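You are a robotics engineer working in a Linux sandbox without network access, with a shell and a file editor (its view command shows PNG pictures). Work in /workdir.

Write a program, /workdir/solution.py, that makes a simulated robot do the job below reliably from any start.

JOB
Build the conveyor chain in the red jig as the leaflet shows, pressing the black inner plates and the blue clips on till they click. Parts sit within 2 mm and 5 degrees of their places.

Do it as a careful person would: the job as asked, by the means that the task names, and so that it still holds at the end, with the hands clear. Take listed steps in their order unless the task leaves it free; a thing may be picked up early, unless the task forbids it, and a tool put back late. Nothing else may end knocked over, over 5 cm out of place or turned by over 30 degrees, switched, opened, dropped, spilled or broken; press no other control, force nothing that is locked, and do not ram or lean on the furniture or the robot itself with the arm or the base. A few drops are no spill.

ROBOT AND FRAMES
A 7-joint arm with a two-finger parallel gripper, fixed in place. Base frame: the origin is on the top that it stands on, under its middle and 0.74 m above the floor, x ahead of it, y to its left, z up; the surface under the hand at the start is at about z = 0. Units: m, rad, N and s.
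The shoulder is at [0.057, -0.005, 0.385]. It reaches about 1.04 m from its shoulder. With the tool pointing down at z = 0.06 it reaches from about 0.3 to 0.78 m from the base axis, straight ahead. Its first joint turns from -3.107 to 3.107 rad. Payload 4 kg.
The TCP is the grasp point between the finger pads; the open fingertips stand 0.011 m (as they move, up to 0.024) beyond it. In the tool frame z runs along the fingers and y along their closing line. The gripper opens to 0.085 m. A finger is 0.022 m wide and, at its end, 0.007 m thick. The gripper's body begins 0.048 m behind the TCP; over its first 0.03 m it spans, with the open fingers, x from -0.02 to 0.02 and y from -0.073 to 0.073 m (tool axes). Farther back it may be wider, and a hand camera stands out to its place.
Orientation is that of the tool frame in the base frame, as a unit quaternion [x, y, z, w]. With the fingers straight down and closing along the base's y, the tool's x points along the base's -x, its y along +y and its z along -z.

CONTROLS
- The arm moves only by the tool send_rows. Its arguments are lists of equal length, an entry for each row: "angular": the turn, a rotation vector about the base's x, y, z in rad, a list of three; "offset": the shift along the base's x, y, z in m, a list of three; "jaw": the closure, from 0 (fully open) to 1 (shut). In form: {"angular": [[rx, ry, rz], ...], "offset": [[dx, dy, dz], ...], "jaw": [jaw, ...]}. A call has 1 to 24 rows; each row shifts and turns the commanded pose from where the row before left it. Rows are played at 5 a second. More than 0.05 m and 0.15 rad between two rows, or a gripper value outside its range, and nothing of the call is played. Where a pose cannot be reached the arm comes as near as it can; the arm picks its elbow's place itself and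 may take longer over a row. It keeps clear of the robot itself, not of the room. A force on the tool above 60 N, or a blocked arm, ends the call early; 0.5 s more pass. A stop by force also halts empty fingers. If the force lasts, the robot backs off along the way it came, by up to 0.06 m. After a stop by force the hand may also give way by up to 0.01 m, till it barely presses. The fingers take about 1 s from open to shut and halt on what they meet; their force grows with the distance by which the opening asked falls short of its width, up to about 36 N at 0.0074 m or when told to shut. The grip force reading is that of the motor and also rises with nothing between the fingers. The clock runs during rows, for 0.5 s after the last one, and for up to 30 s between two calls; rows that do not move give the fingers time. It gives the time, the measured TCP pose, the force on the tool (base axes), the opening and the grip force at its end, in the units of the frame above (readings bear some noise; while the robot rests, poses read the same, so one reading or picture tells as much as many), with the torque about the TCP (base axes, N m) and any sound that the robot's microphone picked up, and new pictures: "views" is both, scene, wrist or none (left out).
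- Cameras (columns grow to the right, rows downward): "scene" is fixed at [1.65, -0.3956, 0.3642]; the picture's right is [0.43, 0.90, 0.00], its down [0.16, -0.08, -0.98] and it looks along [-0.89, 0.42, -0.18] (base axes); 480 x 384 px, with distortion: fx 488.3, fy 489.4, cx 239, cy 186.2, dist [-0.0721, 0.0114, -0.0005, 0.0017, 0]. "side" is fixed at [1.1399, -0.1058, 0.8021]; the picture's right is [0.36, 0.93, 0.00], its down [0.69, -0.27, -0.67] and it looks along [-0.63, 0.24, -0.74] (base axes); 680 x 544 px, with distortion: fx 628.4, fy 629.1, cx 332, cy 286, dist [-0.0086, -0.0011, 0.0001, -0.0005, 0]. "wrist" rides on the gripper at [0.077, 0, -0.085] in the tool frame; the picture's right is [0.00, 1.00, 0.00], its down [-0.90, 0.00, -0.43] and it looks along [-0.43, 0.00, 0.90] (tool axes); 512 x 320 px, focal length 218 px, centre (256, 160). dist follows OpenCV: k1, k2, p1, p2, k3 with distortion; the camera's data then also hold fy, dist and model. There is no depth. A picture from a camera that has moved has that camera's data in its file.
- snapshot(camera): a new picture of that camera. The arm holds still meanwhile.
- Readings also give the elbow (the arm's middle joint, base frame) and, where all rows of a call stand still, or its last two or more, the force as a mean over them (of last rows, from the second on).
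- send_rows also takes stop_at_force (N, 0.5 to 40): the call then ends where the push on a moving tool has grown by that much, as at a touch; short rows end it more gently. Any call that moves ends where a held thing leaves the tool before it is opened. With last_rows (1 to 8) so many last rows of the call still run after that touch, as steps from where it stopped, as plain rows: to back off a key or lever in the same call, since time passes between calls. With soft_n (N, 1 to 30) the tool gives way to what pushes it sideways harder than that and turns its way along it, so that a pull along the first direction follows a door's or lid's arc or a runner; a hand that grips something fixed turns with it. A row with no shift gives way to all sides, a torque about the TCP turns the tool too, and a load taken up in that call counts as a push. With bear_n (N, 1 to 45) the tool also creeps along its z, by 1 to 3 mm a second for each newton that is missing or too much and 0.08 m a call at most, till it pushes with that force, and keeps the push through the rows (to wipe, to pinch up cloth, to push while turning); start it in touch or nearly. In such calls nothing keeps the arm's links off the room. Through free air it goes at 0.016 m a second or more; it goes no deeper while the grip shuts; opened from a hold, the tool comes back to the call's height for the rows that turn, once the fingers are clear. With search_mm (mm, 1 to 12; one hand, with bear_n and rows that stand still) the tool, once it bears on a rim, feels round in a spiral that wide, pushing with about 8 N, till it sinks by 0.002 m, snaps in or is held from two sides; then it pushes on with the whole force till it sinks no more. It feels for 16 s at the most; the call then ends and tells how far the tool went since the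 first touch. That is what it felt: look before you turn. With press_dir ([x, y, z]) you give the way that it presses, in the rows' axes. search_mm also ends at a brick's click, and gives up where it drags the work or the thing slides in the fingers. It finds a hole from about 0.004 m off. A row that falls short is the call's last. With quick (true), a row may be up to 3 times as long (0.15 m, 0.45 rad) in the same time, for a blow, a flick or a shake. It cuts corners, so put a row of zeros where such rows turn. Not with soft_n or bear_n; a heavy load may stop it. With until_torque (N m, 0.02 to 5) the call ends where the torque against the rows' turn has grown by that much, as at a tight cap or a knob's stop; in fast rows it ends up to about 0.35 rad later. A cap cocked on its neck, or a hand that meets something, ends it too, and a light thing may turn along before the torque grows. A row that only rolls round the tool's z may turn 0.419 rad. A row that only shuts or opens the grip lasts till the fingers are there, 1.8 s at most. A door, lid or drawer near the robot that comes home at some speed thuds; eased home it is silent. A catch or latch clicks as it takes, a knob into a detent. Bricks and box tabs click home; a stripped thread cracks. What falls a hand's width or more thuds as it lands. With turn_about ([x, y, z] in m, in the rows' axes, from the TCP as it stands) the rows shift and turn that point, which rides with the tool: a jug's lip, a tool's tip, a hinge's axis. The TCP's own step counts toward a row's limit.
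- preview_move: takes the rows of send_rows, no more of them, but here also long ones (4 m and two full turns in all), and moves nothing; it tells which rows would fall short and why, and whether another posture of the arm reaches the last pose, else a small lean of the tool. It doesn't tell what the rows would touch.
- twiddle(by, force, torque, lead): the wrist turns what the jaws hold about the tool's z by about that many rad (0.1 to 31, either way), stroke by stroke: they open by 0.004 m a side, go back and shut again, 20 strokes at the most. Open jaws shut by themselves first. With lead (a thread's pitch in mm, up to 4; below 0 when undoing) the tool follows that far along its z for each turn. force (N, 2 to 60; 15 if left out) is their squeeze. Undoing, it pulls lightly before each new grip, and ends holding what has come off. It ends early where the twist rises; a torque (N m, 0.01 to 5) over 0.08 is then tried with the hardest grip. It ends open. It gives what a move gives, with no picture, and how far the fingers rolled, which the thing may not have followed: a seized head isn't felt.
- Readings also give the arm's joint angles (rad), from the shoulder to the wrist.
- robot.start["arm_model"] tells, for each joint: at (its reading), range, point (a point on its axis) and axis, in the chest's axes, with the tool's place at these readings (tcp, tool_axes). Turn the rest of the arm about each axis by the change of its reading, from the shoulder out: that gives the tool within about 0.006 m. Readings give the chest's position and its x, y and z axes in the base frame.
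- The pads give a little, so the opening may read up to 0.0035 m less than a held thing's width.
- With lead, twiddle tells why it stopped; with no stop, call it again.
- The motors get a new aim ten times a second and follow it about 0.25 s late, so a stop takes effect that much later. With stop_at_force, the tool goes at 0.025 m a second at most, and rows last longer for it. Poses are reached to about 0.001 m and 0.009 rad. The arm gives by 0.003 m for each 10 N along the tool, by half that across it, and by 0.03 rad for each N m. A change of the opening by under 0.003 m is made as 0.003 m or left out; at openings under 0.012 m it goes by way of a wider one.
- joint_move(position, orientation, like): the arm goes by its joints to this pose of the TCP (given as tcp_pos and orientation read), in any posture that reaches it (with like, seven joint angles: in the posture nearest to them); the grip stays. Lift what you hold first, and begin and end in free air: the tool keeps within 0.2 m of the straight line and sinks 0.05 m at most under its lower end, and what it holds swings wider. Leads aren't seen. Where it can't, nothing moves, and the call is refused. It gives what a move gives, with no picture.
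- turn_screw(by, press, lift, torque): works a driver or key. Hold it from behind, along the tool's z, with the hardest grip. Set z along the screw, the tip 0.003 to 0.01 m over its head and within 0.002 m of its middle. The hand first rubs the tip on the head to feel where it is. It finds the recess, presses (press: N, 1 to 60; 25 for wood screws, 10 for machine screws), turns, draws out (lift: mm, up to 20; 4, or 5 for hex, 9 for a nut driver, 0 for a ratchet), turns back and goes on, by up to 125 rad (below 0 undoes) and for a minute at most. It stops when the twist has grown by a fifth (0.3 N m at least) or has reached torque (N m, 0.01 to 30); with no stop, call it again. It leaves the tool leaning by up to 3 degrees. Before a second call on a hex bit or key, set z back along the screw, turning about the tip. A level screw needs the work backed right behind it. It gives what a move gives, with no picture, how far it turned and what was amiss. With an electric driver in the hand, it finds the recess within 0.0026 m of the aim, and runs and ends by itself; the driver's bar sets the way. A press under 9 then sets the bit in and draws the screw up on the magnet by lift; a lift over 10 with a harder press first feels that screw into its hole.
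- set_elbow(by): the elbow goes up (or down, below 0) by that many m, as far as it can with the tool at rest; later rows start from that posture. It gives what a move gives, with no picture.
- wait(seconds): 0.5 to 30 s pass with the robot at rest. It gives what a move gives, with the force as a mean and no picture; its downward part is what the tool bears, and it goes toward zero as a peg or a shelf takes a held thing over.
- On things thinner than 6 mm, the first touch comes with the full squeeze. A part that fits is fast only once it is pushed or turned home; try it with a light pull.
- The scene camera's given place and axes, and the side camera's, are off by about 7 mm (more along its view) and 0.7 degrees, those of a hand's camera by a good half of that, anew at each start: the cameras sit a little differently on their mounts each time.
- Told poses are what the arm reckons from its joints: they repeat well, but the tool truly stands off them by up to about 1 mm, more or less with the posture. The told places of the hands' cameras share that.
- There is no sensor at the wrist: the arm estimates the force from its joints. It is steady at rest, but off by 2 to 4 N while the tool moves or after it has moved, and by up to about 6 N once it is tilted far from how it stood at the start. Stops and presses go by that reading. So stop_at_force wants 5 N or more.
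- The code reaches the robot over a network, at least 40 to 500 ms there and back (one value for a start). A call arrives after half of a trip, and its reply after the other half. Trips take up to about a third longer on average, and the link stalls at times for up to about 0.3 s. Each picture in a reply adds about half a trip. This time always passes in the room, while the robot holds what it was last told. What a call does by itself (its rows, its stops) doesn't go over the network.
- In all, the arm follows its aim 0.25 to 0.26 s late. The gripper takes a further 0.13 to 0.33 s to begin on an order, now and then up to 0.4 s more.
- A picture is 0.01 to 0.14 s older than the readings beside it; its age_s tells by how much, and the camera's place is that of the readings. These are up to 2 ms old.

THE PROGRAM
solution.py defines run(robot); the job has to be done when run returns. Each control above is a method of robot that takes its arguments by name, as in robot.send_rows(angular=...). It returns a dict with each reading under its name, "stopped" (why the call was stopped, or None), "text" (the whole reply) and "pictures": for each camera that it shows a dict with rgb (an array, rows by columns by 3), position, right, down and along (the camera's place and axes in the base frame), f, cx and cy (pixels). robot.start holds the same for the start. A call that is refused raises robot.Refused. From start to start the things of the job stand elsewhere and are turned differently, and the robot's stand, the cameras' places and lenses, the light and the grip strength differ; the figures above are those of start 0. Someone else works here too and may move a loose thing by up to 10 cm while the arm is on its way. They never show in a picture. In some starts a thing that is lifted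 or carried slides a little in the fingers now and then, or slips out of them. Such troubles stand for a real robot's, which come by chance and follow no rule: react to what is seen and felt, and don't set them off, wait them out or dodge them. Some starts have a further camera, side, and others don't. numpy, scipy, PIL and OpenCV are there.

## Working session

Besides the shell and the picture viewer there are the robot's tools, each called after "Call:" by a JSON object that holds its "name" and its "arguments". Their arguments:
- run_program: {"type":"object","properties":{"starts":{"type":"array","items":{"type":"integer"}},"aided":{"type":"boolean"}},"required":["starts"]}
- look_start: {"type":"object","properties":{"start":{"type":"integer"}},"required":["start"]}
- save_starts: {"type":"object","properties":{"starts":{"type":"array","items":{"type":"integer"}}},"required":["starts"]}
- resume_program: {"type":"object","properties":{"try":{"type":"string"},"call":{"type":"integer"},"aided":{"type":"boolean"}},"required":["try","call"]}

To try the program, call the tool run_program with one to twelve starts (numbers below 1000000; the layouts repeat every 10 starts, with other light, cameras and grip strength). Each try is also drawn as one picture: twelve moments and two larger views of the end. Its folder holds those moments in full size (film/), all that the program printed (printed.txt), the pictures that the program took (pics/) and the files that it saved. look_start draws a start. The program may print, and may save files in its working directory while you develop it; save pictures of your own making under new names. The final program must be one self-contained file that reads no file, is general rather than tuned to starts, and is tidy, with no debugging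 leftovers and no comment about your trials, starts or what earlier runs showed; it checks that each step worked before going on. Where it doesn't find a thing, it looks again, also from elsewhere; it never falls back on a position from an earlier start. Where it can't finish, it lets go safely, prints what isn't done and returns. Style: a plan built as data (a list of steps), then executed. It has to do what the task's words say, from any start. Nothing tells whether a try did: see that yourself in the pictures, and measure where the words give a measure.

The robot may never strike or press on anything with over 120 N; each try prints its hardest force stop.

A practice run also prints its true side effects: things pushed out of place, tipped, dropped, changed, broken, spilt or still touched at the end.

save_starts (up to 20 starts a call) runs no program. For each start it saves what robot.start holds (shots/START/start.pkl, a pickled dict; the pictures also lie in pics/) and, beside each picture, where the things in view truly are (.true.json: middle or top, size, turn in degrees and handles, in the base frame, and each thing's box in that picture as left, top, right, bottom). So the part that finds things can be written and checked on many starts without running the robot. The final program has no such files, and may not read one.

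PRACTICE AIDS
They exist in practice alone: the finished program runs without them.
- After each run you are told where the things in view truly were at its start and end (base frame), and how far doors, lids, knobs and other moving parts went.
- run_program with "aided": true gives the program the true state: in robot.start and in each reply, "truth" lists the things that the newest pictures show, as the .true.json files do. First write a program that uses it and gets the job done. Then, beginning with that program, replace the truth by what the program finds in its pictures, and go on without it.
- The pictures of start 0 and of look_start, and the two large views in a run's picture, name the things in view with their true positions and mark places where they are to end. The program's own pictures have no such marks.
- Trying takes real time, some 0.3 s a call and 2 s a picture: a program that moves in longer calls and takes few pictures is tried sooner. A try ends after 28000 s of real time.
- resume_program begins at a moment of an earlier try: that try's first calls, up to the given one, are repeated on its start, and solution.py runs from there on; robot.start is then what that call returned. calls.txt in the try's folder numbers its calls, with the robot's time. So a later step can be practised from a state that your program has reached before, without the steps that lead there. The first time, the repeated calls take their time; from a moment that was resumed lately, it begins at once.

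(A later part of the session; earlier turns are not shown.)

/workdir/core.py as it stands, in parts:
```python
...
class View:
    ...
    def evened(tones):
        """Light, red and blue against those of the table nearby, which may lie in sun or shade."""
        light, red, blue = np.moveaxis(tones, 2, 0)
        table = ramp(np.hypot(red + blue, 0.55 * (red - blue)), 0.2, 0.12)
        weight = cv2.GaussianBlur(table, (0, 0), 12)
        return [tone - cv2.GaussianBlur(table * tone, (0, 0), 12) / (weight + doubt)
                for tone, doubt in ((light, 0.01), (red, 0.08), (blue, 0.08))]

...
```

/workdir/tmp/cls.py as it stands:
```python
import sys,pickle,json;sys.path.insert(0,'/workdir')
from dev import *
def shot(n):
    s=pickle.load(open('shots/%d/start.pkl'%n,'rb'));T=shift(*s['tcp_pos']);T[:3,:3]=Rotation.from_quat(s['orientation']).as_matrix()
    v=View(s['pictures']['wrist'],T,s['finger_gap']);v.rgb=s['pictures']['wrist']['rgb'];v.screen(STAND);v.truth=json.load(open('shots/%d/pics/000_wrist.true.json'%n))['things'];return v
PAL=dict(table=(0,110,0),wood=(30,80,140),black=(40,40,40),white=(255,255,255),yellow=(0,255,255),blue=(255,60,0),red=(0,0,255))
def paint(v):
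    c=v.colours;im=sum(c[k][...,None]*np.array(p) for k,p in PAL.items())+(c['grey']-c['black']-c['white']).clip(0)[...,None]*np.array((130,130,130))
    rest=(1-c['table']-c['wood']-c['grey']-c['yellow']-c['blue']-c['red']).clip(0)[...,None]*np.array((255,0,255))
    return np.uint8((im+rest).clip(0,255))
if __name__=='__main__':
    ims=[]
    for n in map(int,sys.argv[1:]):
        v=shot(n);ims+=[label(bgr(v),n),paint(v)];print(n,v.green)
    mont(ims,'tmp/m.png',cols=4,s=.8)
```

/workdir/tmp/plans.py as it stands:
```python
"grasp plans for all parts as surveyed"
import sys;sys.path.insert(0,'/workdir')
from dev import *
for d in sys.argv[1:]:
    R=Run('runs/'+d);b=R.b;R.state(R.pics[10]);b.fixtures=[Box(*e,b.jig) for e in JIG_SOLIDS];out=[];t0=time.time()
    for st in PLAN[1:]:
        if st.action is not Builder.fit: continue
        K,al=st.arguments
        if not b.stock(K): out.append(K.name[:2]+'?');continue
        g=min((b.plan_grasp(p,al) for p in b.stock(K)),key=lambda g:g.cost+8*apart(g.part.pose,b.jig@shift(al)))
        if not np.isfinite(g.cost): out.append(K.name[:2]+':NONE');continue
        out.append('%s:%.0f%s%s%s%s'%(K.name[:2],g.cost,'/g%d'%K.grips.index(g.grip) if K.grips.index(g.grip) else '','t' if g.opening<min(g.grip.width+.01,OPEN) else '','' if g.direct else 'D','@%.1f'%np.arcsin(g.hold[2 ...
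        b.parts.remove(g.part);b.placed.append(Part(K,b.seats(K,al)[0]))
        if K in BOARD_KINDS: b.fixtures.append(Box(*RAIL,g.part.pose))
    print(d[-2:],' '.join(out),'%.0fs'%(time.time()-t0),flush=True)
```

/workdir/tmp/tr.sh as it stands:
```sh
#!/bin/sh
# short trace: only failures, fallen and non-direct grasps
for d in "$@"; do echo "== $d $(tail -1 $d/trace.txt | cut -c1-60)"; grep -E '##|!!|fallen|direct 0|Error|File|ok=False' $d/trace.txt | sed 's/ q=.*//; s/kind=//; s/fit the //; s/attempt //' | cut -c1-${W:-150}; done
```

Call:
{"name": "run_program", "arguments": {"starts": [40,215,213,260,224,261,254,236,211,262,249,297], "aided": true}}

```text
start 40: the program ran to its end; ended at 821 s after 321 calls; force stops 0; side effects: none; picture: runs/025_start40/film.png
truly, at the start (base frame, m): pin link middle [0.414, 0.047, 0.02], turned 176.0 degrees; outer plate middle [0.166, 0.126, 0.02], turned -1.0 degrees; pin link middle [0.715, 0.018, 0.02], turned -107.0 degrees; outer plate middle [0.169, 0.236, 0.02], turned -1.0 degrees; bush link middle [0.747, 0.313, 0.012], turned 0.0 degrees; bush link middle [0.787, 0.109, 0.012], turned 100.0 degrees; bush link middle [0.886, 0.21, 0.012], turned 41.0 degrees; nylon roller middle [0.395, 0.27, 0.008], turned -117.0 degrees; nylon roller middle [0.346, 0.341, 0.008], turned -15.0 degrees; nylon roller middle [0.642, 0.228, 0.008], turned -166.0 degrees; nylon roller middle [0.723, 0.249, 0.008], turned -95.0 degrees; nylon roller middle [0.549, 0.299, 0.008], turned 109.0 degrees; nylon roller middle [0.589, 0.372, 0.008], turned -138.0 degrees; push-on clip middle [0.168, 0.181, 0.019], turned -1.0 degrees; push-on clip middle [0.17, 0.291, 0.019], turned -1.0 degrees; inner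 plate middle [0.272, 0.124, 0.02], turned -1.0 degrees
truly, at the end (base frame, m): pin link middle [0.45, 0.185, 0.032], turned 0.0 degrees; outer plate middle [0.166, 0.126, 0.02], turned -1.0 degrees; pin link middle [0.55, 0.185, 0.032], turned 0.0 degrees; outer plate middle [0.169, 0.236, 0.02], turned -1.0 degrees; bush link middle [0.5, 0.185, 0.028], turned -180.0 degrees; bush link middle [0.4, 0.185, 0.028], turned -180.0 degrees; bush link middle [0.497, 0.046, 0.012], turned 90.0 degrees; nylon roller middle [0.395, 0.27, 0.008], turned -117.0 degrees; nylon roller middle [0.346, 0.341, 0.008], turned -15.0 degrees; nylon roller middle [0.642, 0.228, 0.008], turned -166.0 degrees; nylon roller middle [0.723, 0.249, 0.008], turned -95.0 degrees; nylon roller middle [0.549, 0.299, 0.008], turned 109.0 degrees; nylon roller middle [0.589, 0.372, 0.008], turned -138.0 degrees; push-on clip middle [0.168, 0.181, 0.019], turned -1.0 degrees; push-on clip middle [0.17, 0.291, 0.019], turned -1.0 degrees; inner plate middle [0.272, 0.124, 0.02], turned -1.0 degrees
Not done: fit the bush link at +0 mm; fit the bush link at +100 mm; fit the roll
real time 968 s, calls 374

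start 215: the program ran to its end; ended at 713 s after 319 calls; force stops 0; side effects: none; picture: runs/025_start215/film.png
truly, at the start (base frame, m): pin link middle [0.709, -0.293, 0.02], turned -67.0 degrees; outer plate middle [0.263, 0.111, 0.02], turned -45.0 degrees; pin link middle [0.645, -0.503, 0.02], turned -112.0 degrees; outer plate middle [0.34, 0.189, 0.02], turned -45.0 degrees; bush link middle [0.803, -0.193, 0.012], turned -75.0 degrees; bush link middle [0.393, -0.23, 0.012], turned -116.0 degrees; bush link middle [0.62, -0.342, 0.012], turned -90.0 degrees; nylon roller middle [0.455, 0.307, 0.008], turned -85.0 degrees; nylon roller middle [0.625, -0.158, 0.008], turned -62.0 degrees; nylon roller middle [0.447, 0.031, 0.008], turned -104.0 degrees; nylon roller middle [0.332, -0.196, 0.008], turned 44.0 degrees; nylon roller middle [0.505, -0.017, 0.008], turned -82.0 degrees; nylon roller middle [0.522, -0.093, 0.008], turned -111.0 degrees; push-on clip middle [0.301, 0.15, 0.019], turned -45.0 degrees; push-on clip middle [0.379, 0.228, 0.019], turned -45.0 degrees; inner plate middle [0.338, 0.036, 0.02], turned -45.0 degrees
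truly, at the end (base frame, m): pin link middle [0.449, -0.117, 0.032], turned 135.0 degrees; outer plate middle [0.52, -0.187, 0.043], turned 135.0 degrees; pin link middle [0.52, -0.187, 0.032], turned -45.0 degrees; outer plate middle [0.449, -0.117, 0.043], turned -45.0 degrees; bush link middle [0.555, -0.223, 0.028], turned 134.0 degrees; bush link middle [0.414, -0.081, 0.028], turned -45.0 degrees; bush link middle [0.485, -0.152, 0.028], turned -45.0 degrees; nylon roller middle [0.573, -0.241, 0.028], turned -176.0 degrees; nylon roller middle [0.503, -0.169, 0.028], turned -93.0 degrees; nylon roller middle [0.396, -0.064, 0.028], turned -171.0 degrees; nylon roller middle [0.538, -0.205, 0.028], turned 115.0 degrees; nylon roller middle [0.467, -0.134, 0.028], turned -110.0 degrees; nylon roller middle [0.432, -0.099, 0.028], turned -114.0 degrees; push-on clip middle [0.52, -0.187, 0.047], turned -45.0 degrees; push-on clip middle [0.449, -0.117, 0.047], turned -45.0 degrees; inner plate middle [0.414, -0.081, 0.039], turned -44.0 degrees
real time 965 s, calls 389

start 213: the program ran to its end; ended at 796 s after 372 calls; force stops 0; side effects: none; picture: runs/025_start213/film.png
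truly, at the start (base frame, m): pin link middle [0.59, 0.324, 0.02], turned -102.0 degrees; outer plate middle [0.025, 0.25, 0.02], turned -13.0 degrees; pin link middle [0.675, 0.146, 0.02], turned -94.0 degrees; outer plate middle [0.05, 0.357, 0.02], turned -13.0 degrees; bush link middle [0.747, 0.046, 0.012], turned -28.0 degrees; bush link middle [0.413, 0.355, 0.012], turned -149.0 degrees; bush link middle [0.751, 0.137, 0.012], turned 144.0 degrees; nylon roller middle [0.324, 0.304, 0.008], turned -5.0 degrees; nylon roller middle [0.434, 0.289, 0.008], turned -68.0 degrees; nylon roller middle [0.258, 0.039, 0.008], turned -105.0 degrees; nylon roller middle [0.504, 0.304, 0.008], turned -144.0 degrees; nylon roller middle [0.698, 0.264, 0.008], turned -26.0 degrees; nylon roller middle [0.794, 0.255, 0.008], turned -5.0 degrees; push-on clip middle [0.038, 0.303, 0.019], turned -13.0 degrees; push-on clip middle [0.063, 0.41, 0.019], turned -13.0 degrees; inner plate middle [0.128, 0.225, 0.02], turned -13.0 degrees
truly, at the end (base frame, m): pin link middle [0.35, 0.235, 0.032], turned -180.0 degrees; outer plate middle [0.45, 0.235, 0.043], turned 180.0 degrees; pin link middle [0.45, 0.235, 0.032], turned 0.0 degrees; outer plate middle [0.35, 0.235, 0.043], turned 0.0 degrees; bush link middle [0.5, 0.235, 0.028], turned 0.0 degrees; bush link middle [0.3, 0.235, 0.028], turned 0.0 degrees; bush link middle [0.4, 0.235, 0.028], turned -180.0 degrees; nylon roller middle [0.275, 0.234, 0.028], turned -149.0 degrees; nylon roller middle [0.376, 0.235, 0.028], turned -40.0 degrees; nylon roller middle [0.525, 0.235, 0.028], turned -66.0 degrees; nylon roller middle [0.326, 0.235, 0.028], turned -147.0 degrees; nylon roller middle [0.425, 0.235,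 0.028], turned -34.0 degrees; nylon roller middle [0.475, 0.235, 0.028], turned -40.0 degrees; push-on clip middle [0.45, 0.235, 0.047], turned 0.0 degrees; push-on clip middle [0.35, 0.235, 0.047], turned 0.0 degrees; inner plate middle [0.5, 0.235, 0.039], turned -180.0 degrees
real time 1034 s, calls 444

start 260: the program ran to its end; ended at 797 s after 347 calls; force stops 0; side effects: none; picture: runs/025_start260/film.png
truly, at the start (base frame, m): pin link middle [0.414, 0.047, 0.02], turned 176.0 degrees; outer plate middle [0.166, 0.126, 0.02], turned -1.0 degrees; pin link middle [0.715, 0.018, 0.02], turned -107.0 degrees; outer plate middle [0.169, 0.236, 0.02], turned -1.0 degrees; bush link middle [0.747, 0.313, 0.012], turned 0.0 degrees; bush link middle [0.787, 0.109, 0.012], turned 100.0 degrees; bush link middle [0.886, 0.21, 0.012], turned 41.0 degrees; nylon roller middle [0.395, 0.27, 0.008], turned -117.0 degrees; nylon roller middle [0.346, 0.341, 0.008], turned -15.0 degrees; nylon roller middle [0.642, 0.228, 0.008], turned -166.0 degrees; nylon roller middle [0.723, 0.249, 0.008], turned -95.0 degrees; nylon roller middle [0.549, 0.299, 0.008], turned 109.0 degrees; nylon roller middle [0.589, 0.372, 0.008], turned -138.0 degrees; push-on clip middle [0.168, 0.181, 0.019], turned -1.0 degrees; push-on clip middle [0.17, 0.291, 0.019], turned -1.0 degrees; inner plate middle [0.272, 0.124, 0.02], turned -1.0 degrees
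truly, at the end (base frame, m): pin link middle [0.45, 0.185, 0.032], turned 0.0 degrees; outer plate middle [0.55, 0.185, 0.043], turned 180.0 degrees; pin link middle [0.55, 0.185, 0.032], turned 0.0 degrees; outer plate middle [0.451, 0.186, 0.043], turned 0.0 degrees; bush link middle [0.5, 0.185, 0.028], turned 180.0 degrees; bush link middle [0.4, 0.185, 0.028], turned -179.0 degrees; bush link middle [0.6, 0.185, 0.028], turned -180.0 degrees; nylon roller middle [0.375, 0.185, 0.028], turned 71.0 degrees; nylon roller middle [0.475, 0.186, 0.028], turned -76.0 degrees; nylon roller middle [0.625, 0.185, 0.028], turned 79.0 degrees; nylon roller middle [0.575, 0.185, 0.028], turned -122.0 degrees; nylon roller middle [0.425, 0.185, 0.028], turned 49.0 degrees; nylon roller middle [0.525, 0.185, 0.028], turned -178.0 degrees; push-on clip middle [0.55, 0.185, 0.047], turned 180.0 degrees; push-on clip middle [0.45, 0.185, 0.047], turned 0.0 degrees; inner plate middle [0.6, 0.185, 0.039], turned 0.0 degrees
real time 1158 s, calls 424

start 224: the program ran to its end; ended at 711 s after 331 calls; force stops 0; side effects: none; picture: runs/025_start224/film.png
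truly, at the start (base frame, m): pin link middle [0.771, -0.415, 0.02], turned -135.0 degrees; outer plate middle [0.266, 0.121, 0.02], turned -58.0 degrees; pin link middle [0.686, -0.214, 0.02], turned 130.0 degrees; outer plate middle [0.359, 0.179, 0.02], turned -58.0 degrees; bush link middle [0.494, -0.032, 0.012], turned 137.0 degrees; bush link middle [0.669, -0.301, 0.012], turned -17.0 degrees; bush link middle [0.711, -0.129, 0.012], turned 34.0 degrees; nylon roller middle [0.535, 0.071, 0.008], turned 152.0 degrees; nylon roller middle [0.659, -0.042, 0.008], turned -45.0 degrees; nylon roller middle [0.595, -0.144, 0.008], turned -54.0 degrees; nylon roller middle [0.407, -0.211, 0.008], turned -142.0 degrees; nylon roller middle [0.57, -0.337, 0.008], turned 8.0 degrees; nylon roller middle [0.554, -0.098, 0.008], turned -48.0 degrees; push-on clip middle [0.312, 0.15, 0.019], turned -58.0 degrees; push-on clip middle [0.406, 0.208, 0.019], turned -58.0 degrees; inner plate middle [0.322, 0.031, 0.02], turned -58.0 degrees
truly, at the end (base frame, m): pin link middle [0.52, -0.187, 0.032], turned 135.0 degrees; outer plate middle [0.52, -0.188, 0.043], turned -45.0 degrees; pin link middle [0.449, -0.117, 0.032], turned -45.0 degrees; outer plate middle [0.449, -0.117, 0.043], turned -45.0 degrees; bush link middle [0.414, -0.081, 0.028], turned 135.0 degrees; bush link middle [0.555, -0.223, 0.028], turned -45.0 degrees; bush link middle [0.485, -0.152, 0.028], turned -45.0 degrees; nylon roller middle [0.573, -0.24, 0.028], turned 93.0 degrees; nylon roller middle [0.538, -0.205, 0.028], turned -137.0 degrees; nylon roller middle [0.467, -0.135, 0.028], turned -75.0 degrees; nylon roller middle [0.396, -0.064, 0.028], turned 12.0 degrees; nylon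 roller middle [0.502, -0.17, 0.028], turned 67.0 degrees; nylon roller middle [0.431, -0.099, 0.028], turned -177.0 degrees; push-on clip middle [0.52, -0.187, 0.047], turned -45.0 degrees; push-on clip middle [0.449, -0.117, 0.047], turned -45.0 degrees; inner plate middle [0.555, -0.223, 0.039], turned -45.0 degrees
real time 983 s, calls 400

start 261: the program ran to its end; ended at 1058 s after 357 calls; force stops 0; side effects: none; picture: runs/025_start261/film.png
truly, at the start (base frame, m): pin link middle [0.127, -0.264, 0.02], turned -176.0 degrees; outer plate middle [0.842, -0.128, 0.02], turned -174.0 degrees; pin link middle [0.417, -0.313, 0.02], turned -168.0 degrees; outer plate middle [0.853, -0.238, 0.02], turned -174.0 degrees; bush link middle [0.2, -0.246, 0.012], turned -82.0 degrees; bush link middle [0.479, -0.077, 0.012], turned 81.0 degrees; bush link middle [0.265, -0.245, 0.012], turned 123.0 degrees; nylon roller middle [0.627, -0.051, 0.008], turned 38.0 degrees; nylon roller middle [0.242, -0.161, 0.008], turned 127.0 degrees; nylon roller middle [0.568, -0.342, 0.008], turned 33.0 degrees; nylon roller middle [0.386, -0.076, 0.008], turned 100.0 degrees; nylon roller middle [0.352, 0.017, 0.008], turned 55.0 degrees; nylon roller middle [0.577, -0.093, 0.008], turned -155.0 degrees; push-on clip middle [0.847, -0.183, 0.019], turned -174.0 degrees; push-on clip middle [0.858, -0.293, 0.019], turned -174.0 degrees; inner plate middle [0.736, -0.139, 0.02], turned -174.0 degrees
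truly, at the end (base frame, m): pin link middle [0.62, -0.251, 0.02], turned 134.0 degrees; outer plate middle [0.842, -0.128, 0.02], turned -174.0 degrees; pin link middle [0.455, -0.104, 0.009], turned 1.0 degrees; outer plate middle [0.853, -0.238, 0.02], turned -174.0 degrees; bush link middle [0.58, -0.271, 0.012], turned 179.0 degrees; bush link middle [0.397, -0.196, 0.029], turned 154.0 degrees; bush link middle [0.6, -0.185, 0.028], turned -180.0 degrees; nylon roller middle [0.627, -0.051, 0.008], turned 38.0 degrees; nylon roller middle [0.242, -0.161, 0.008], turned 127.0 degrees; nylon roller middle [0.42, -0.296, 0.008], turned -11.0 degrees; nylon roller middle [0.375, -0.185, 0.028], turned 8.0 degrees; nylon roller middle [0.352, 0.017, 0.008], turned 55.0 degrees; nylon roller middle [0.426, -0.18, 0.022], turned -88.0 degrees; push-on clip middle [0.847, -0.183, 0.019], turned -174.0 degrees; push-on clip middle [0.858, -0.293, 0.019], turned -174.0 degrees; inner plate middle [0.736, -0.139, 0.02], turned -174.0 degrees
Not done: fit the roller at -75 mm; fit the roller at -25 mm; fit the roller at 
real time 1244 s, calls 434

start 254: the program ran to its end; ended at 780 s after 344 calls; force stops 0; side effects: none; picture: runs/025_start254/film.png
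truly, at the start (base frame, m): pin link middle [0.771, -0.415, 0.02], turned -135.0 degrees; outer plate middle [0.266, 0.121, 0.02], turned -58.0 degrees; pin link middle [0.686, -0.214, 0.02], turned 130.0 degrees; outer plate middle [0.359, 0.179, 0.02], turned -58.0 degrees; bush link middle [0.494, -0.032, 0.012], turned 137.0 degrees; bush link middle [0.669, -0.301, 0.012], turned -17.0 degrees; bush link middle [0.711, -0.129, 0.012], turned 34.0 degrees; nylon roller middle [0.535, 0.071, 0.008], turned 152.0 degrees; nylon roller middle [0.659, -0.042, 0.008], turned -45.0 degrees; nylon roller middle [0.595, -0.144, 0.008], turned -54.0 degrees; nylon roller middle [0.407, -0.211, 0.008], turned -142.0 degrees; nylon roller middle [0.57, -0.337, 0.008], turned 8.0 degrees; nylon roller middle [0.554, -0.098, 0.008], turned -48.0 degrees; push-on clip middle [0.312, 0.15, 0.019], turned -58.0 degrees; push-on clip middle [0.406, 0.208, 0.019], turned -58.0 degrees; inner plate middle [0.322, 0.031, 0.02], turned -58.0 degrees
truly, at the end (base frame, m): pin link middle [0.52, -0.187, 0.032], turned 135.0 degrees; outer plate middle [0.52, -0.187, 0.043], turned 135.0 degrees; pin link middle [0.449, -0.117, 0.032], turned -45.0 degrees; outer plate middle [0.449, -0.117, 0.043], turned -45.0 degrees; bush link middle [0.414, -0.081, 0.028], turned 135.0 degrees; bush link middle [0.555, -0.222, 0.028], turned -45.0 degrees; bush link middle [0.485, -0.152, 0.028], turned -45.0 degrees; nylon roller middle [0.573, -0.24, 0.028], turned 96.0 degrees; nylon roller middle [0.538, -0.205, 0.028], turned -141.0 degrees; nylon roller middle [0.467, -0.134, 0.028], turned -90.0 degrees; nylon roller middle [0.396, -0.064, 0.028], turned 14.0 degrees; nylon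 roller middle [0.502, -0.169, 0.028], turned 86.0 degrees; nylon roller middle [0.431, -0.099, 0.028], turned 161.0 degrees; push-on clip middle [0.52, -0.187, 0.047], turned -45.0 degrees; push-on clip middle [0.449, -0.117, 0.047], turned -45.0 degrees; inner plate middle [0.555, -0.222, 0.039], turned -45.0 degrees
real time 977 s, calls 416

start 236: the program ran to its end; ended at 1215 s after 459 calls; force stops 0; side effects: none; picture: runs/025_start236/film.png
truly, at the start (base frame, m): pin link middle [0.765, 0.096, 0.02], turned -52.0 degrees; outer plate middle [0.172, 0.202, 0.02], turned 11.0 degrees; pin link middle [0.83, 0.222, 0.02], turned -5.0 degrees; outer plate middle [0.152, 0.31, 0.02], turned 11.0 degrees; bush link middle [0.76, 0.43, 0.012], turned -88.0 degrees; bush link middle [0.503, 0.334, 0.012], turned -170.0 degrees; bush link middle [0.623, 0.061, 0.012], turned 84.0 degrees; nylon roller middle [0.494, 0.068, 0.008], turned -113.0 degrees; nylon roller middle [0.71, 0.178, 0.008], turned 58.0 degrees; nylon roller middle [0.379, 0.337, 0.008], turned -149.0 degrees; nylon roller middle [0.416, 0.08, 0.008], turned -8.0 degrees; nylon roller middle [0.546, 0.268, 0.008], turned 0.0 degrees; nylon roller middle [0.619, 0.373, 0.008], turned 117.0 degrees; push-on clip middle [0.162, 0.256, 0.019], turned 11.0 degrees; push-on clip middle [0.141, 0.364, 0.019], turned 11.0 degrees; inner plate middle [0.277, 0.222, 0.02], turned 11.0 degrees
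truly, at the end (base frame, m): pin link middle [0.45, 0.185, 0.032], turned 0.0 degrees; outer plate middle [0.171, 0.202, 0.02], turned 11.0 degrees; pin link middle [0.55, 0.185, 0.032], turned -180.0 degrees; outer plate middle [0.151, 0.31, 0.02], turned 11.0 degrees; bush link middle [0.6, 0.185, 0.028], turned -180.0 degrees; bush link middle [0.4, 0.185, 0.028], turned 180.0 degrees; bush link middle [0.5, 0.184, 0.028], turned 180.0 degrees; nylon roller middle [0.425, 0.185, 0.028], turned -114.0 degrees; nylon roller middle [0.525, 0.184, 0.028], turned 85.0 degrees; nylon roller middle [0.625, 0.185, 0.028], turned 150.0 degrees; nylon roller middle [0.375, 0.185, 0.028], turned 123.0 degrees; nylon roller middle [0.475, 0.184, 0.028], turned 34.0 degrees; nylon roller middle [0.576, 0.185, 0.028], turned 22.0 degrees; push-on clip middle [0.161, 0.256, 0.019], turned 11.0 degrees; push-on clip middle [0.141, 0.365, 0.019], turned 11.0 degrees; inner plate middle [0.33, 0.231, 0.007], turned 97.0 degrees
Not done: fit the inner plate at +100 mm; press the inner plate at +100 mm; fit 
real time 1306 s, calls 519

start 211: the program ran to its end; ended at 908 s after 379 calls; force stops 0; side effects: none; picture: runs/025_start211/film.png
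truly, at the start (base frame, m): pin link middle [0.127, -0.264, 0.02], turned -176.0 degrees; outer plate middle [0.842, -0.128, 0.02], turned -174.0 degrees; pin link middle [0.417, -0.313, 0.02], turned -168.0 degrees; outer plate middle [0.853, -0.238, 0.02], turned -174.0 degrees; bush link middle [0.2, -0.246, 0.012], turned -82.0 degrees; bush link middle [0.479, -0.077, 0.012], turned 81.0 degrees; bush link middle [0.265, -0.245, 0.012], turned 123.0 degrees; nylon roller middle [0.627, -0.051, 0.008], turned 38.0 degrees; nylon roller middle [0.242, -0.161, 0.008], turned 127.0 degrees; nylon roller middle [0.568, -0.342, 0.008], turned 33.0 degrees; nylon roller middle [0.386, -0.076, 0.008], turned 100.0 degrees; nylon roller middle [0.352, 0.017, 0.008], turned 55.0 degrees; nylon roller middle [0.577, -0.093, 0.008], turned -155.0 degrees; push-on clip middle [0.847, -0.183, 0.019], turned -174.0 degrees; push-on clip middle [0.858, -0.293, 0.019], turned -174.0 degrees; inner plate middle [0.736, -0.139, 0.02], turned -174.0 degrees
truly, at the end (base frame, m): pin link middle [0.55, -0.185, 0.032], turned 0.0 degrees; outer plate middle [0.45, -0.185, 0.043], turned -180.0 degrees; pin link middle [0.45, -0.185, 0.032], turned 0.0 degrees; outer plate middle [0.55, -0.185, 0.043], turned 180.0 degrees; bush link middle [0.6, -0.185, 0.028], turned 0.0 degrees; bush link middle [0.4, -0.185, 0.028], turned 0.0 degrees; bush link middle [0.5, -0.185, 0.028], turned -180.0 degrees; nylon roller middle [0.526, -0.185, 0.028], turned -39.0 degrees; nylon roller middle [0.625, -0.185, 0.028], turned 60.0 degrees; nylon roller middle [0.475, -0.185, 0.028], turned 128.0 degrees; nylon roller middle [0.376, -0.185, 0.028], turned 16.0 degrees; nylon roller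 middle [0.575, -0.185, 0.028], turned 88.0 degrees; nylon roller middle [0.425, -0.185, 0.028], turned -155.0 degrees; push-on clip middle [0.45, -0.185, 0.047], turned -180.0 degrees; push-on clip middle [0.55, -0.185, 0.047], turned 180.0 degrees; inner plate middle [0.4, -0.185, 0.039], turned 180.0 degrees
real time 1231 s, calls 470

start 262: the program ran to its end; ended at 771 s after 355 calls; force stops 0; side effects: none; picture: runs/025_start262/film.png
truly, at the start (base frame, m): pin link middle [0.818, 0.119, 0.02], turned 171.0 degrees; outer plate middle [0.088, 0.246, 0.02], turned -11.0 degrees; pin link middle [0.503, 0.402, 0.02], turned 117.0 degrees; outer plate middle [0.109, 0.354, 0.02], turned -11.0 degrees; bush link middle [0.852, 0.275, 0.012], turned -147.0 degrees; bush link middle [0.718, 0.215, 0.012], turned 29.0 degrees; bush link middle [0.698, 0.307, 0.012], turned 51.0 degrees; nylon roller middle [0.531, 0.169, 0.008], turned 13.0 degrees; nylon roller middle [0.339, 0.096, 0.008], turned 134.0 degrees; nylon roller middle [0.496, 0.313, 0.008], turned -98.0 degrees; nylon roller middle [0.576, 0.084, 0.008], turned 100.0 degrees; nylon roller middle [0.466, 0.055, 0.008], turned 55.0 degrees; nylon roller middle [0.703, 0.055, 0.008], turned 96.0 degrees; push-on clip middle [0.098, 0.3, 0.019], turned -11.0 degrees; push-on clip middle [0.119, 0.408, 0.019], turned -11.0 degrees; inner plate middle [0.192, 0.226, 0.02], turned -11.0 degrees
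truly, at the end (base frame, m): pin link middle [0.5, 0.235, 0.032], turned -180.0 degrees; outer plate middle [0.5, 0.236, 0.043], turned -180.0 degrees; pin link middle [0.4, 0.235, 0.032], turned 0.0 degrees; outer plate middle [0.401, 0.235, 0.043], turned 0.0 degrees; bush link middle [0.55, 0.235, 0.028], turned 180.0 degrees; bush link middle [0.45, 0.235, 0.028], turned 180.0 degrees; bush link middle [0.35, 0.235, 0.028], turned 0.0 degrees; nylon roller middle [0.425, 0.235, 0.028], turned 116.0 degrees; nylon roller middle [0.325, 0.235, 0.028], turned -160.0 degrees; nylon roller middle [0.375, 0.235, 0.028], turned 175.0 degrees; nylon roller middle [0.525, 0.236, 0.028], turned 110.0 degrees; nylon roller middle [0.475, 0.236, 0.028], turned 60.0 degrees; nylon roller middle [0.575, 0.235, 0.028], turned 107.0 degrees; push-on clip middle [0.5, 0.235, 0.047], turned 0.0 degrees; push-on clip middle [0.4, 0.235, 0.047], turned 0.0 degrees; inner plate middle [0.55, 0.235, 0.039], turned 0.0 degrees
real time 1019 s, calls 427

start 249: the program ran to its end; ended at 677 s after 324 calls; force stops 0; side effects: none; picture: runs/025_start249/film.png
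truly, at the start (base frame, m): pin link middle [0.8, 0.035, 0.02], turned 112.0 degrees; outer plate middle [0.171, 0.226, 0.02], turned 8.0 degrees; pin link middle [0.713, 0.174, 0.02], turned 40.0 degrees; outer plate middle [0.156, 0.335, 0.02], turned 8.0 degrees; bush link middle [0.481, 0.066, 0.012], turned 164.0 degrees; bush link middle [0.588, 0.364, 0.012], turned -170.0 degrees; bush link middle [0.765, 0.271, 0.012], turned 117.0 degrees; nylon roller middle [0.561, 0.166, 0.008], turned -32.0 degrees; nylon roller middle [0.408, 0.076, 0.008], turned -154.0 degrees; nylon roller middle [0.502, 0.158, 0.008], turned 149.0 degrees; nylon roller middle [0.84, 0.18, 0.008], turned -143.0 degrees; nylon roller middle [0.447, 0.122, 0.008], turned 61.0 degrees; nylon roller middle [0.614, 0.436, 0.008], turned 78.0 degrees; push-on clip middle [0.163, 0.28, 0.019], turned 8.0 degrees; push-on clip middle [0.148, 0.389, 0.019], turned 8.0 degrees; inner plate middle [0.276, 0.24, 0.02], turned 8.0 degrees
truly, at the end (base frame, m): pin link middle [0.55, 0.235, 0.032], turned 180.0 degrees; outer plate middle [0.551, 0.235, 0.043], turned 0.0 degrees; pin link middle [0.45, 0.235, 0.032], turned 180.0 degrees; outer plate middle [0.451, 0.235, 0.043], turned 0.0 degrees; bush link middle [0.4, 0.235, 0.028], turned -180.0 degrees; bush link middle [0.5, 0.235, 0.028], turned 0.0 degrees; bush link middle [0.6, 0.235, 0.028], turned 0.0 degrees; nylon roller middle [0.475, 0.235, 0.028], turned -33.0 degrees; nylon roller middle [0.525, 0.235, 0.028], turned -154.0 degrees; nylon roller middle [0.426, 0.235, 0.028], turned 160.0 degrees; nylon roller middle [0.626, 0.235, 0.028], turned -113.0 degrees; nylon roller middle [0.375, 0.235, 0.028], turned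 133.0 degrees; nylon roller middle [0.576, 0.236, 0.028], turned -19.0 degrees; push-on clip middle [0.55, 0.235, 0.047], turned 0.0 degrees; push-on clip middle [0.45, 0.235, 0.047], turned 0.0 degrees; inner plate middle [0.4, 0.235, 0.039], turned 0.0 degrees
real time 911 s, calls 393

start 297: the program ran to its end; ended at 708 s after 334 calls; force stops 0; side effects: none; picture: runs/025_start297/film.png
truly, at the start (base frame, m): pin link middle [0.759, 0.258, 0.02], turned 46.0 degrees; outer plate middle [0.148, 0.244, 0.02], turned -19.0 degrees; pin link middle [0.847, 0.387, 0.02], turned 58.0 degrees; outer plate middle [0.184, 0.348, 0.02], turned -19.0 degrees; bush link middle [0.628, 0.313, 0.012], turned -176.0 degrees; bush link middle [0.729, 0.067, 0.012], turned -72.0 degrees; bush link middle [0.524, 0.035, 0.012], turned -103.0 degrees; nylon roller middle [0.445, 0.348, 0.008], turned 123.0 degrees; nylon roller middle [0.533, 0.444, 0.008], turned 51.0 degrees; nylon roller middle [0.533, 0.311, 0.008], turned -139.0 degrees; nylon roller middle [0.355, 0.125, 0.008], turned 12.0 degrees; nylon roller middle [0.668, 0.435, 0.008], turned -20.0 degrees; nylon roller middle [0.539, 0.136, 0.008], turned 120.0 degrees; push-on clip middle [0.166, 0.296, 0.019], turned -19.0 degrees; push-on clip middle [0.203, 0.4, 0.019], turned -19.0 degrees; inner plate middle [0.248, 0.209, 0.02], turned -19.0 degrees
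truly, at the end (base frame, m): pin link middle [0.45, 0.235, 0.032], turned 0.0 degrees; outer plate middle [0.551, 0.235, 0.043], turned -180.0 degrees; pin link middle [0.55, 0.235, 0.032], turned -180.0 degrees; outer plate middle [0.451, 0.235, 0.043], turned 0.0 degrees; bush link middle [0.4, 0.235, 0.028], turned 0.0 degrees; bush link middle [0.6, 0.235, 0.028], turned 0.0 degrees; bush link middle [0.501, 0.235, 0.028], turned 0.0 degrees; nylon roller middle [0.425, 0.235, 0.028], turned 7.0 degrees; nylon roller middle [0.575, 0.236, 0.028], turned -42.0 degrees; nylon roller middle [0.475, 0.235, 0.028], turned -160.0 degrees; nylon roller middle [0.375, 0.235, 0.028], turned 19.0 degrees; nylon roller middle [0.625, 0.235, 0.028], turned -63.0 degrees; nylon roller middle [0.526, 0.235, 0.028], turned -169.0 degrees; push-on clip middle [0.55, 0.235, 0.047], turned 0.0 degrees; push-on clip middle [0.45, 0.235, 0.047], turned 0.0 degrees; inner plate middle [0.6, 0.235, 0.039], turned 0.0 degrees
real time 964 s, calls 405
```

```bash
cd /workdir
W=170 tmp/tr.sh runs/025_start{40,261,236}
```

```text
== runs/025_start40 320   819  ## Not done: fit the bush link at +0 mm; fit the 
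 27    57  !! survey: the jig could not be measured
 27    57  ## survey the bench, 1: the jig could not be measured
114   255    placed d=[1.9, -2.3, -0.3, 0.0, 0.0, -3.4] score=0.63 ok=False
114   255  ## bush link at +0 mm, 1: the bush link is not seen in its place
128   279    fallen bush link place=[-0.0, 0.0, 28.0] score=0.37 at=[2.8, -0.8, 15.1] tilt=7.65
139   316    fallen bush link place=[2.5, -2.4, 27.0] score=0.39 at=[2.0, -0.3, 14.2] tilt=0.00
141   330  grasp at [0.887, 0.211, 0.0] cost 9.7 grip 1 pitch 0.4 direct 0
161   387  ## bush link at +0 mm, 2: the bush link does not go down onto its seat
174   420    fallen bush link place=[0.0, -140.0, 11.9] score=0.34 at=[2.6, -0.3, 15.4] tilt=0.00
188   451    fallen bush link place=[2.6, -0.3, 27.4] score=0.40 at=[2.3, -0.1, 14.7] tilt=0.00
204   499  ## bush link at +0 mm, 3: the bush link does not go down onto its seat
211   516  ## bush link at +0 mm, 4: the bush link does not go down onto its seat
224   549    fallen bush link place=[0.0, -140.0, 11.9] score=0.40 at=[1.8, 0.8, 13.8] tilt=0.00
241   585    fallen bush link place=[1.8, 0.8, 25.8] score=0.38 at=[2.3, -0.4, 14.4] tilt=0.00
255   640  ## bush link at +0 mm, 5: the bush link does not go down onto its seat
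263   660  ## bush link at +0 mm, 6: the bush link does not go down onto its seat
276   693    fallen bush link place=[0.0, -140.0, 11.9] score=0.35 at=[2.5, -0.1, 14.8] tilt=0.00
293   728    fallen bush link place=[2.5, -0.1, 26.8] score=0.38 at=[2.3, -0.8, 14.6] tilt=0.00
307   783  ## bush link at +0 mm, 7: the bush link does not go down onto its seat
315   804  ## bush link at +0 mm, 8: the bush link does not go down onto its seat
320   819  ## Not done: bush link at +0 mm; fit the bush link at +100 mm; fit the roller at -125 mm; fit the roller at -75 mm; fit the roller at -25 mm; fit the roller at
== runs/025_start261 356  1055  ## Not done: fit the roller at -75 mm; fit the ro
 71   186  ## bush link at -100 mm, 1: the bush link does not go down onto its seat
 78   205  ## bush link at -100 mm, 2: the bush link does not go down onto its seat
 94   243    fallen bush link place=[-80.0, -85.0, 12.0] score=0.69 at=[-80.0, -85.7, -0.0] tilt=0.00
107   289  ## bush link at -100 mm, 3: the bush link does not go down onto its seat
131   356  ## bush link at +0 mm, 1: the bush link does not go down onto its seat
154   432  ## bush link at +100 mm, 1: the bush link does not go down onto its seat
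162   456  ## bush link at +100 mm, 2: the bush link does not go down onto its seat
175   489    fallen bush link place=[80.0, -85.0, 12.0] score=0.69 at=[79.8, -86.1, -0.0] tilt=0.00
216   618  ## roller at -75 mm, 1: the roller does not go down onto its seat
223   643  ## roller at -75 mm, 2: the roller does not go down onto its seat
236   678    fallen roller place=[-80.0, -110.0, 8.0] score=0.78 at=[-79.7, -109.7, -0.0] tilt=0.00
251   727    placed d=[-1.1, -0.6, 0.7, 0.0, -0.0, -0.0] score=0.15 ok=False
251   727  ## roller at -75 mm, 3: the roller is not seen in its place
260   750    fallen roller place=[-75.0, -0.0, 28.0] score=0.26 at=[-88.3, -12.1, 30.2] tilt=63.30
272   789    fallen roller place=[-90.1, -5.1, 33.8] score=0.25 at=[-97.9, 13.1, 26.7] tilt=89.85
284   833  ## roller at -75 mm, 4: the roller does not go down onto its seat
297   869    fallen roller place=[-80.0, 110.0, 8.0] score=0.75 at=[-79.8, 109.9, -0.0] tilt=0.00
301   885  ## roller at -75 mm, 5: the fingers met something over the roller
310   910    fallen roller place=[-79.9, 109.7, 7.9] score=0.78 at=[-79.9, 110.0, -0.0] tilt=0.00
314   927  ## roller at -75 mm, 6: the fingers met something over the roller
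323   952    fallen roller place=[-79.4, 109.8, 8.0] score=0.78 at=[-79.8, 109.9, -0.0] tilt=0.00
330   974  ## roller at -75 mm, 7: the fingers met something over the roller
339   999    fallen roller place=[-79.8, 109.9, 8.0] score=0.78 at=[-80.0, 109.8, -0.0] tilt=0.00
351  1039  ## roller at -75 mm, 8: the roller does not go down onto its seat
356  1055  ## Not done: roller at -75 mm; fit the roller at -25 mm; fit the roller at +25 mm; fit the roller at +75 mm; fit the roller at +125 mm; fit the inner plate at 
== runs/025_start236 457  1211  ## Not done: fit the inner plate at +100 mm; pres
 39    98  grasp at [0.83, 0.222, -0.0] cost 9.2 grip 2 pitch 0.2 direct 0
 43   107  ## pin link at +50 mm, 1: stopped in row 8: the held thing left the tool; the commanded pose is now the measured one
 51   126    fallen pin link place=[331.0, 36.5, -0.0] score=0.71 at=[324.9, 38.9, -0.0] tilt=0.00
 58   149  ## pin link at +50 mm, 2: stopped in row 8: the held thing left the tool; the commanded pose is now the measured one
 66   168    fallen pin link place=[325.2, 39.2, -0.0] score=0.72 at=[319.1, 42.7, -0.0] tilt=0.00
109   278  grasp at [0.76, 0.429, 0.0] cost 9.4 grip 1 pitch 0.3 direct 0
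164   415  ## roller at -25 mm, 1: stopped in row 10: the held thing left the tool; the commanded pose is now the measured one
176   439    fallen roller place=[-23.9, 71.6, -0.0] score=0.49 at=[-5.4, 58.0, 12.8] tilt=89.04
187   474    fallen roller place=[-3.6, 50.2, 12.9] score=0.42 at=[-5.6, 58.0, 12.6] tilt=89.28
189   491  grasp at [0.494, 0.243, 0.013] cost 21.7 grip 0 pitch 1.3 direct 0
192   498  ## roller at -25 mm, 2: the fingers did not close on the roller
205   524    fallen roller place=[-3.7, 50.2, 12.7] score=0.61 at=[-11.9, 58.6, 12.3] tilt=89.98
207   538  grasp at [0.488, 0.243, 0.012] cost 24.0 grip 0 pitch 1.5 direct 0
232   594    fallen roller place=[40.0, 110.0, 12.8] score=0.81 at=[34.3, 110.0, -0.0] tilt=0.00
293   757  ## inner plate at -100 mm, 1: stopped in row 8: the held thing left the tool; the commanded pose is now the measured one
301   776    fallen inner plate place=[-223.3, 38.1, -0.0] score=0.76 at=[-223.6, 37.5, 18.5] tilt=0.00
308   800  ## inner plate at -100 mm, 2: stopped in row 13: the held thing left the tool; the commanded pose is now the measured one
316   824    fallen inner plate place=[-145.6, 47.8, -0.0] score=0.75 at=[-172.4, 51.0, 5.9] tilt=23.70
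364   930  !! approach: no inner plate lies where the fingers can take it
364   930  ## inner plate at +100 mm, 1: no inner plate lies where the fingers can take it
373   950  ## inner plate at +100 mm, 2: the fingers met something over the inner plate
382   972    fallen inner plate place=[-171.9, 50.6, 2.1] score=0.76 at=[-171.8, 51.2, 6.1] tilt=22.90
383   982  grasp at [0.328, 0.236, 0.006] cost 64.9 grip 0 pitch -0.7 direct 0
386   990  ## inner plate at +100 mm, 3: the fingers did not close on the inner plate
396  1017    fallen inner plate place=[-171.0, 51.4, 7.9] score=0.72 at=[-170.3, 51.4, 5.6] tilt=23.53
397  1027  grasp at [0.329, 0.236, 0.006] cost 42.6 grip 0 pitch -0.3 direct 0
400  1034  ## inner plate at +100 mm, 4: the fingers did not close on the inner plate
409  1060    fallen inner plate place=[-169.5, 51.4, 7.5] score=0.76 at=[-171.8, 51.2, 5.8] tilt=22.37
410  1070  grasp at [0.328, 0.236, 0.006] cost 71.9 grip 0 pitch -0.2 direct 0
413  1077  ## inner plate at +100 mm, 5: the fingers did not close on the inner plate
423  1104    fallen inner plate place=[-171.0, 51.3, 7.7] score=0.75 at=[-171.4, 50.6, 5.9] tilt=21.47
425  1116  grasp at [0.328, 0.235, 0.006] cost 83.4 grip 1 pitch 0.7 direct 0
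429  1125  ## inner plate at +100 mm, 6: stopped in row 5: the held thing left the tool; the commanded pose is now the measured one
438  1148    fallen inner plate place=[-170.9, 52.2, -0.0] score=0.75 at=[-170.6, 46.9, 5.8] tilt=22.60
439  1157  grasp at [0.329, 0.232, 0.006] cost 56.1 grip 0 pitch -0.4 direct 0
442  1165  ## inner plate at +100 mm, 7: the fingers did not close on the inner plate
452  1191    fallen inner plate place=[-169.8, 47.0, 7.6] score=0.73 at=[-170.6, 46.9, 5.9] tilt=21.68
453  1201  grasp at [0.329, 0.232, 0.006] cost 56.4 grip 0 pitch -0.7 direct 0
456  1209  ## inner plate at +100 mm, 8: the fingers did not close on the inner plate
457  1211  ## Not done: inner plate at +100 mm; press the inner plate at +100 mm; fit the outer plate at -50 mm; fit the outer plate at +50 mm; fit the clip at -50 mm; pr
```

```bash
cd /workdir; W=130 tmp/tr.sh runs/025_start{215,213,260,224,254,211,262,249,297} | grep -v 'direct 0\|grasp at'
```

```text
== runs/025_start215 316   707    press force=[-4.6, 1.6, 20.6] miss=[-0.4, -0.0,
== runs/025_start213 369   790    press force=[-3.0, -3.4, 18.5] miss=[-0.2, 0.3,
== runs/025_start260 344   791    press force=[-7.9, -3.8, 25.4] miss=[-0.3, -0.2
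== runs/025_start224 328   706    press force=[-6.4, 3.9, 24.4] miss=[0.3, -0.6, 
== runs/025_start254 341   775    press force=[-5.0, 3.2, 18.6] miss=[0.2, -0.1, 
 83   204  ## bush link at +0 mm, 1: the fingers did not close on the bush link
 95   229    fallen bush link place=[144.3, 176.2, 12.4] score=0.65 at=[121.7, 133.0, 0.0] tilt=0.00
== runs/025_start211 376   903    press force=[-7.6, 0.5, 23.9] miss=[1.1, -0.2, 
163   406  ## roller at +75 mm, 1: the roller does not go down onto its seat
170   429  ## roller at +75 mm, 2: the roller does not go down onto its seat
183   464    fallen roller place=[80.0, -110.0, 7.9] score=0.83 at=[81.1, -110.9, -0.1] tilt=0.00
208   542  ## roller at +125 mm, 1: the roller does not go down onto its seat
215   568  ## roller at +125 mm, 2: the roller does not go down onto its seat
228   601    fallen roller place=[120.0, 110.0, 7.9] score=0.80 at=[119.4, 110.2, -0.1] tilt=0.00
== runs/025_start262 352   766    press force=[-7.0, -3.4, 25.9] miss=[0.6, -0.2,
== runs/025_start249 321   672    press force=[-10.5, -4.3, 30.8] miss=[0.2, -0.3
== runs/025_start297 331   703    press force=[-5.6, -3.7, 19.8] miss=[0.1, -0.6,
```

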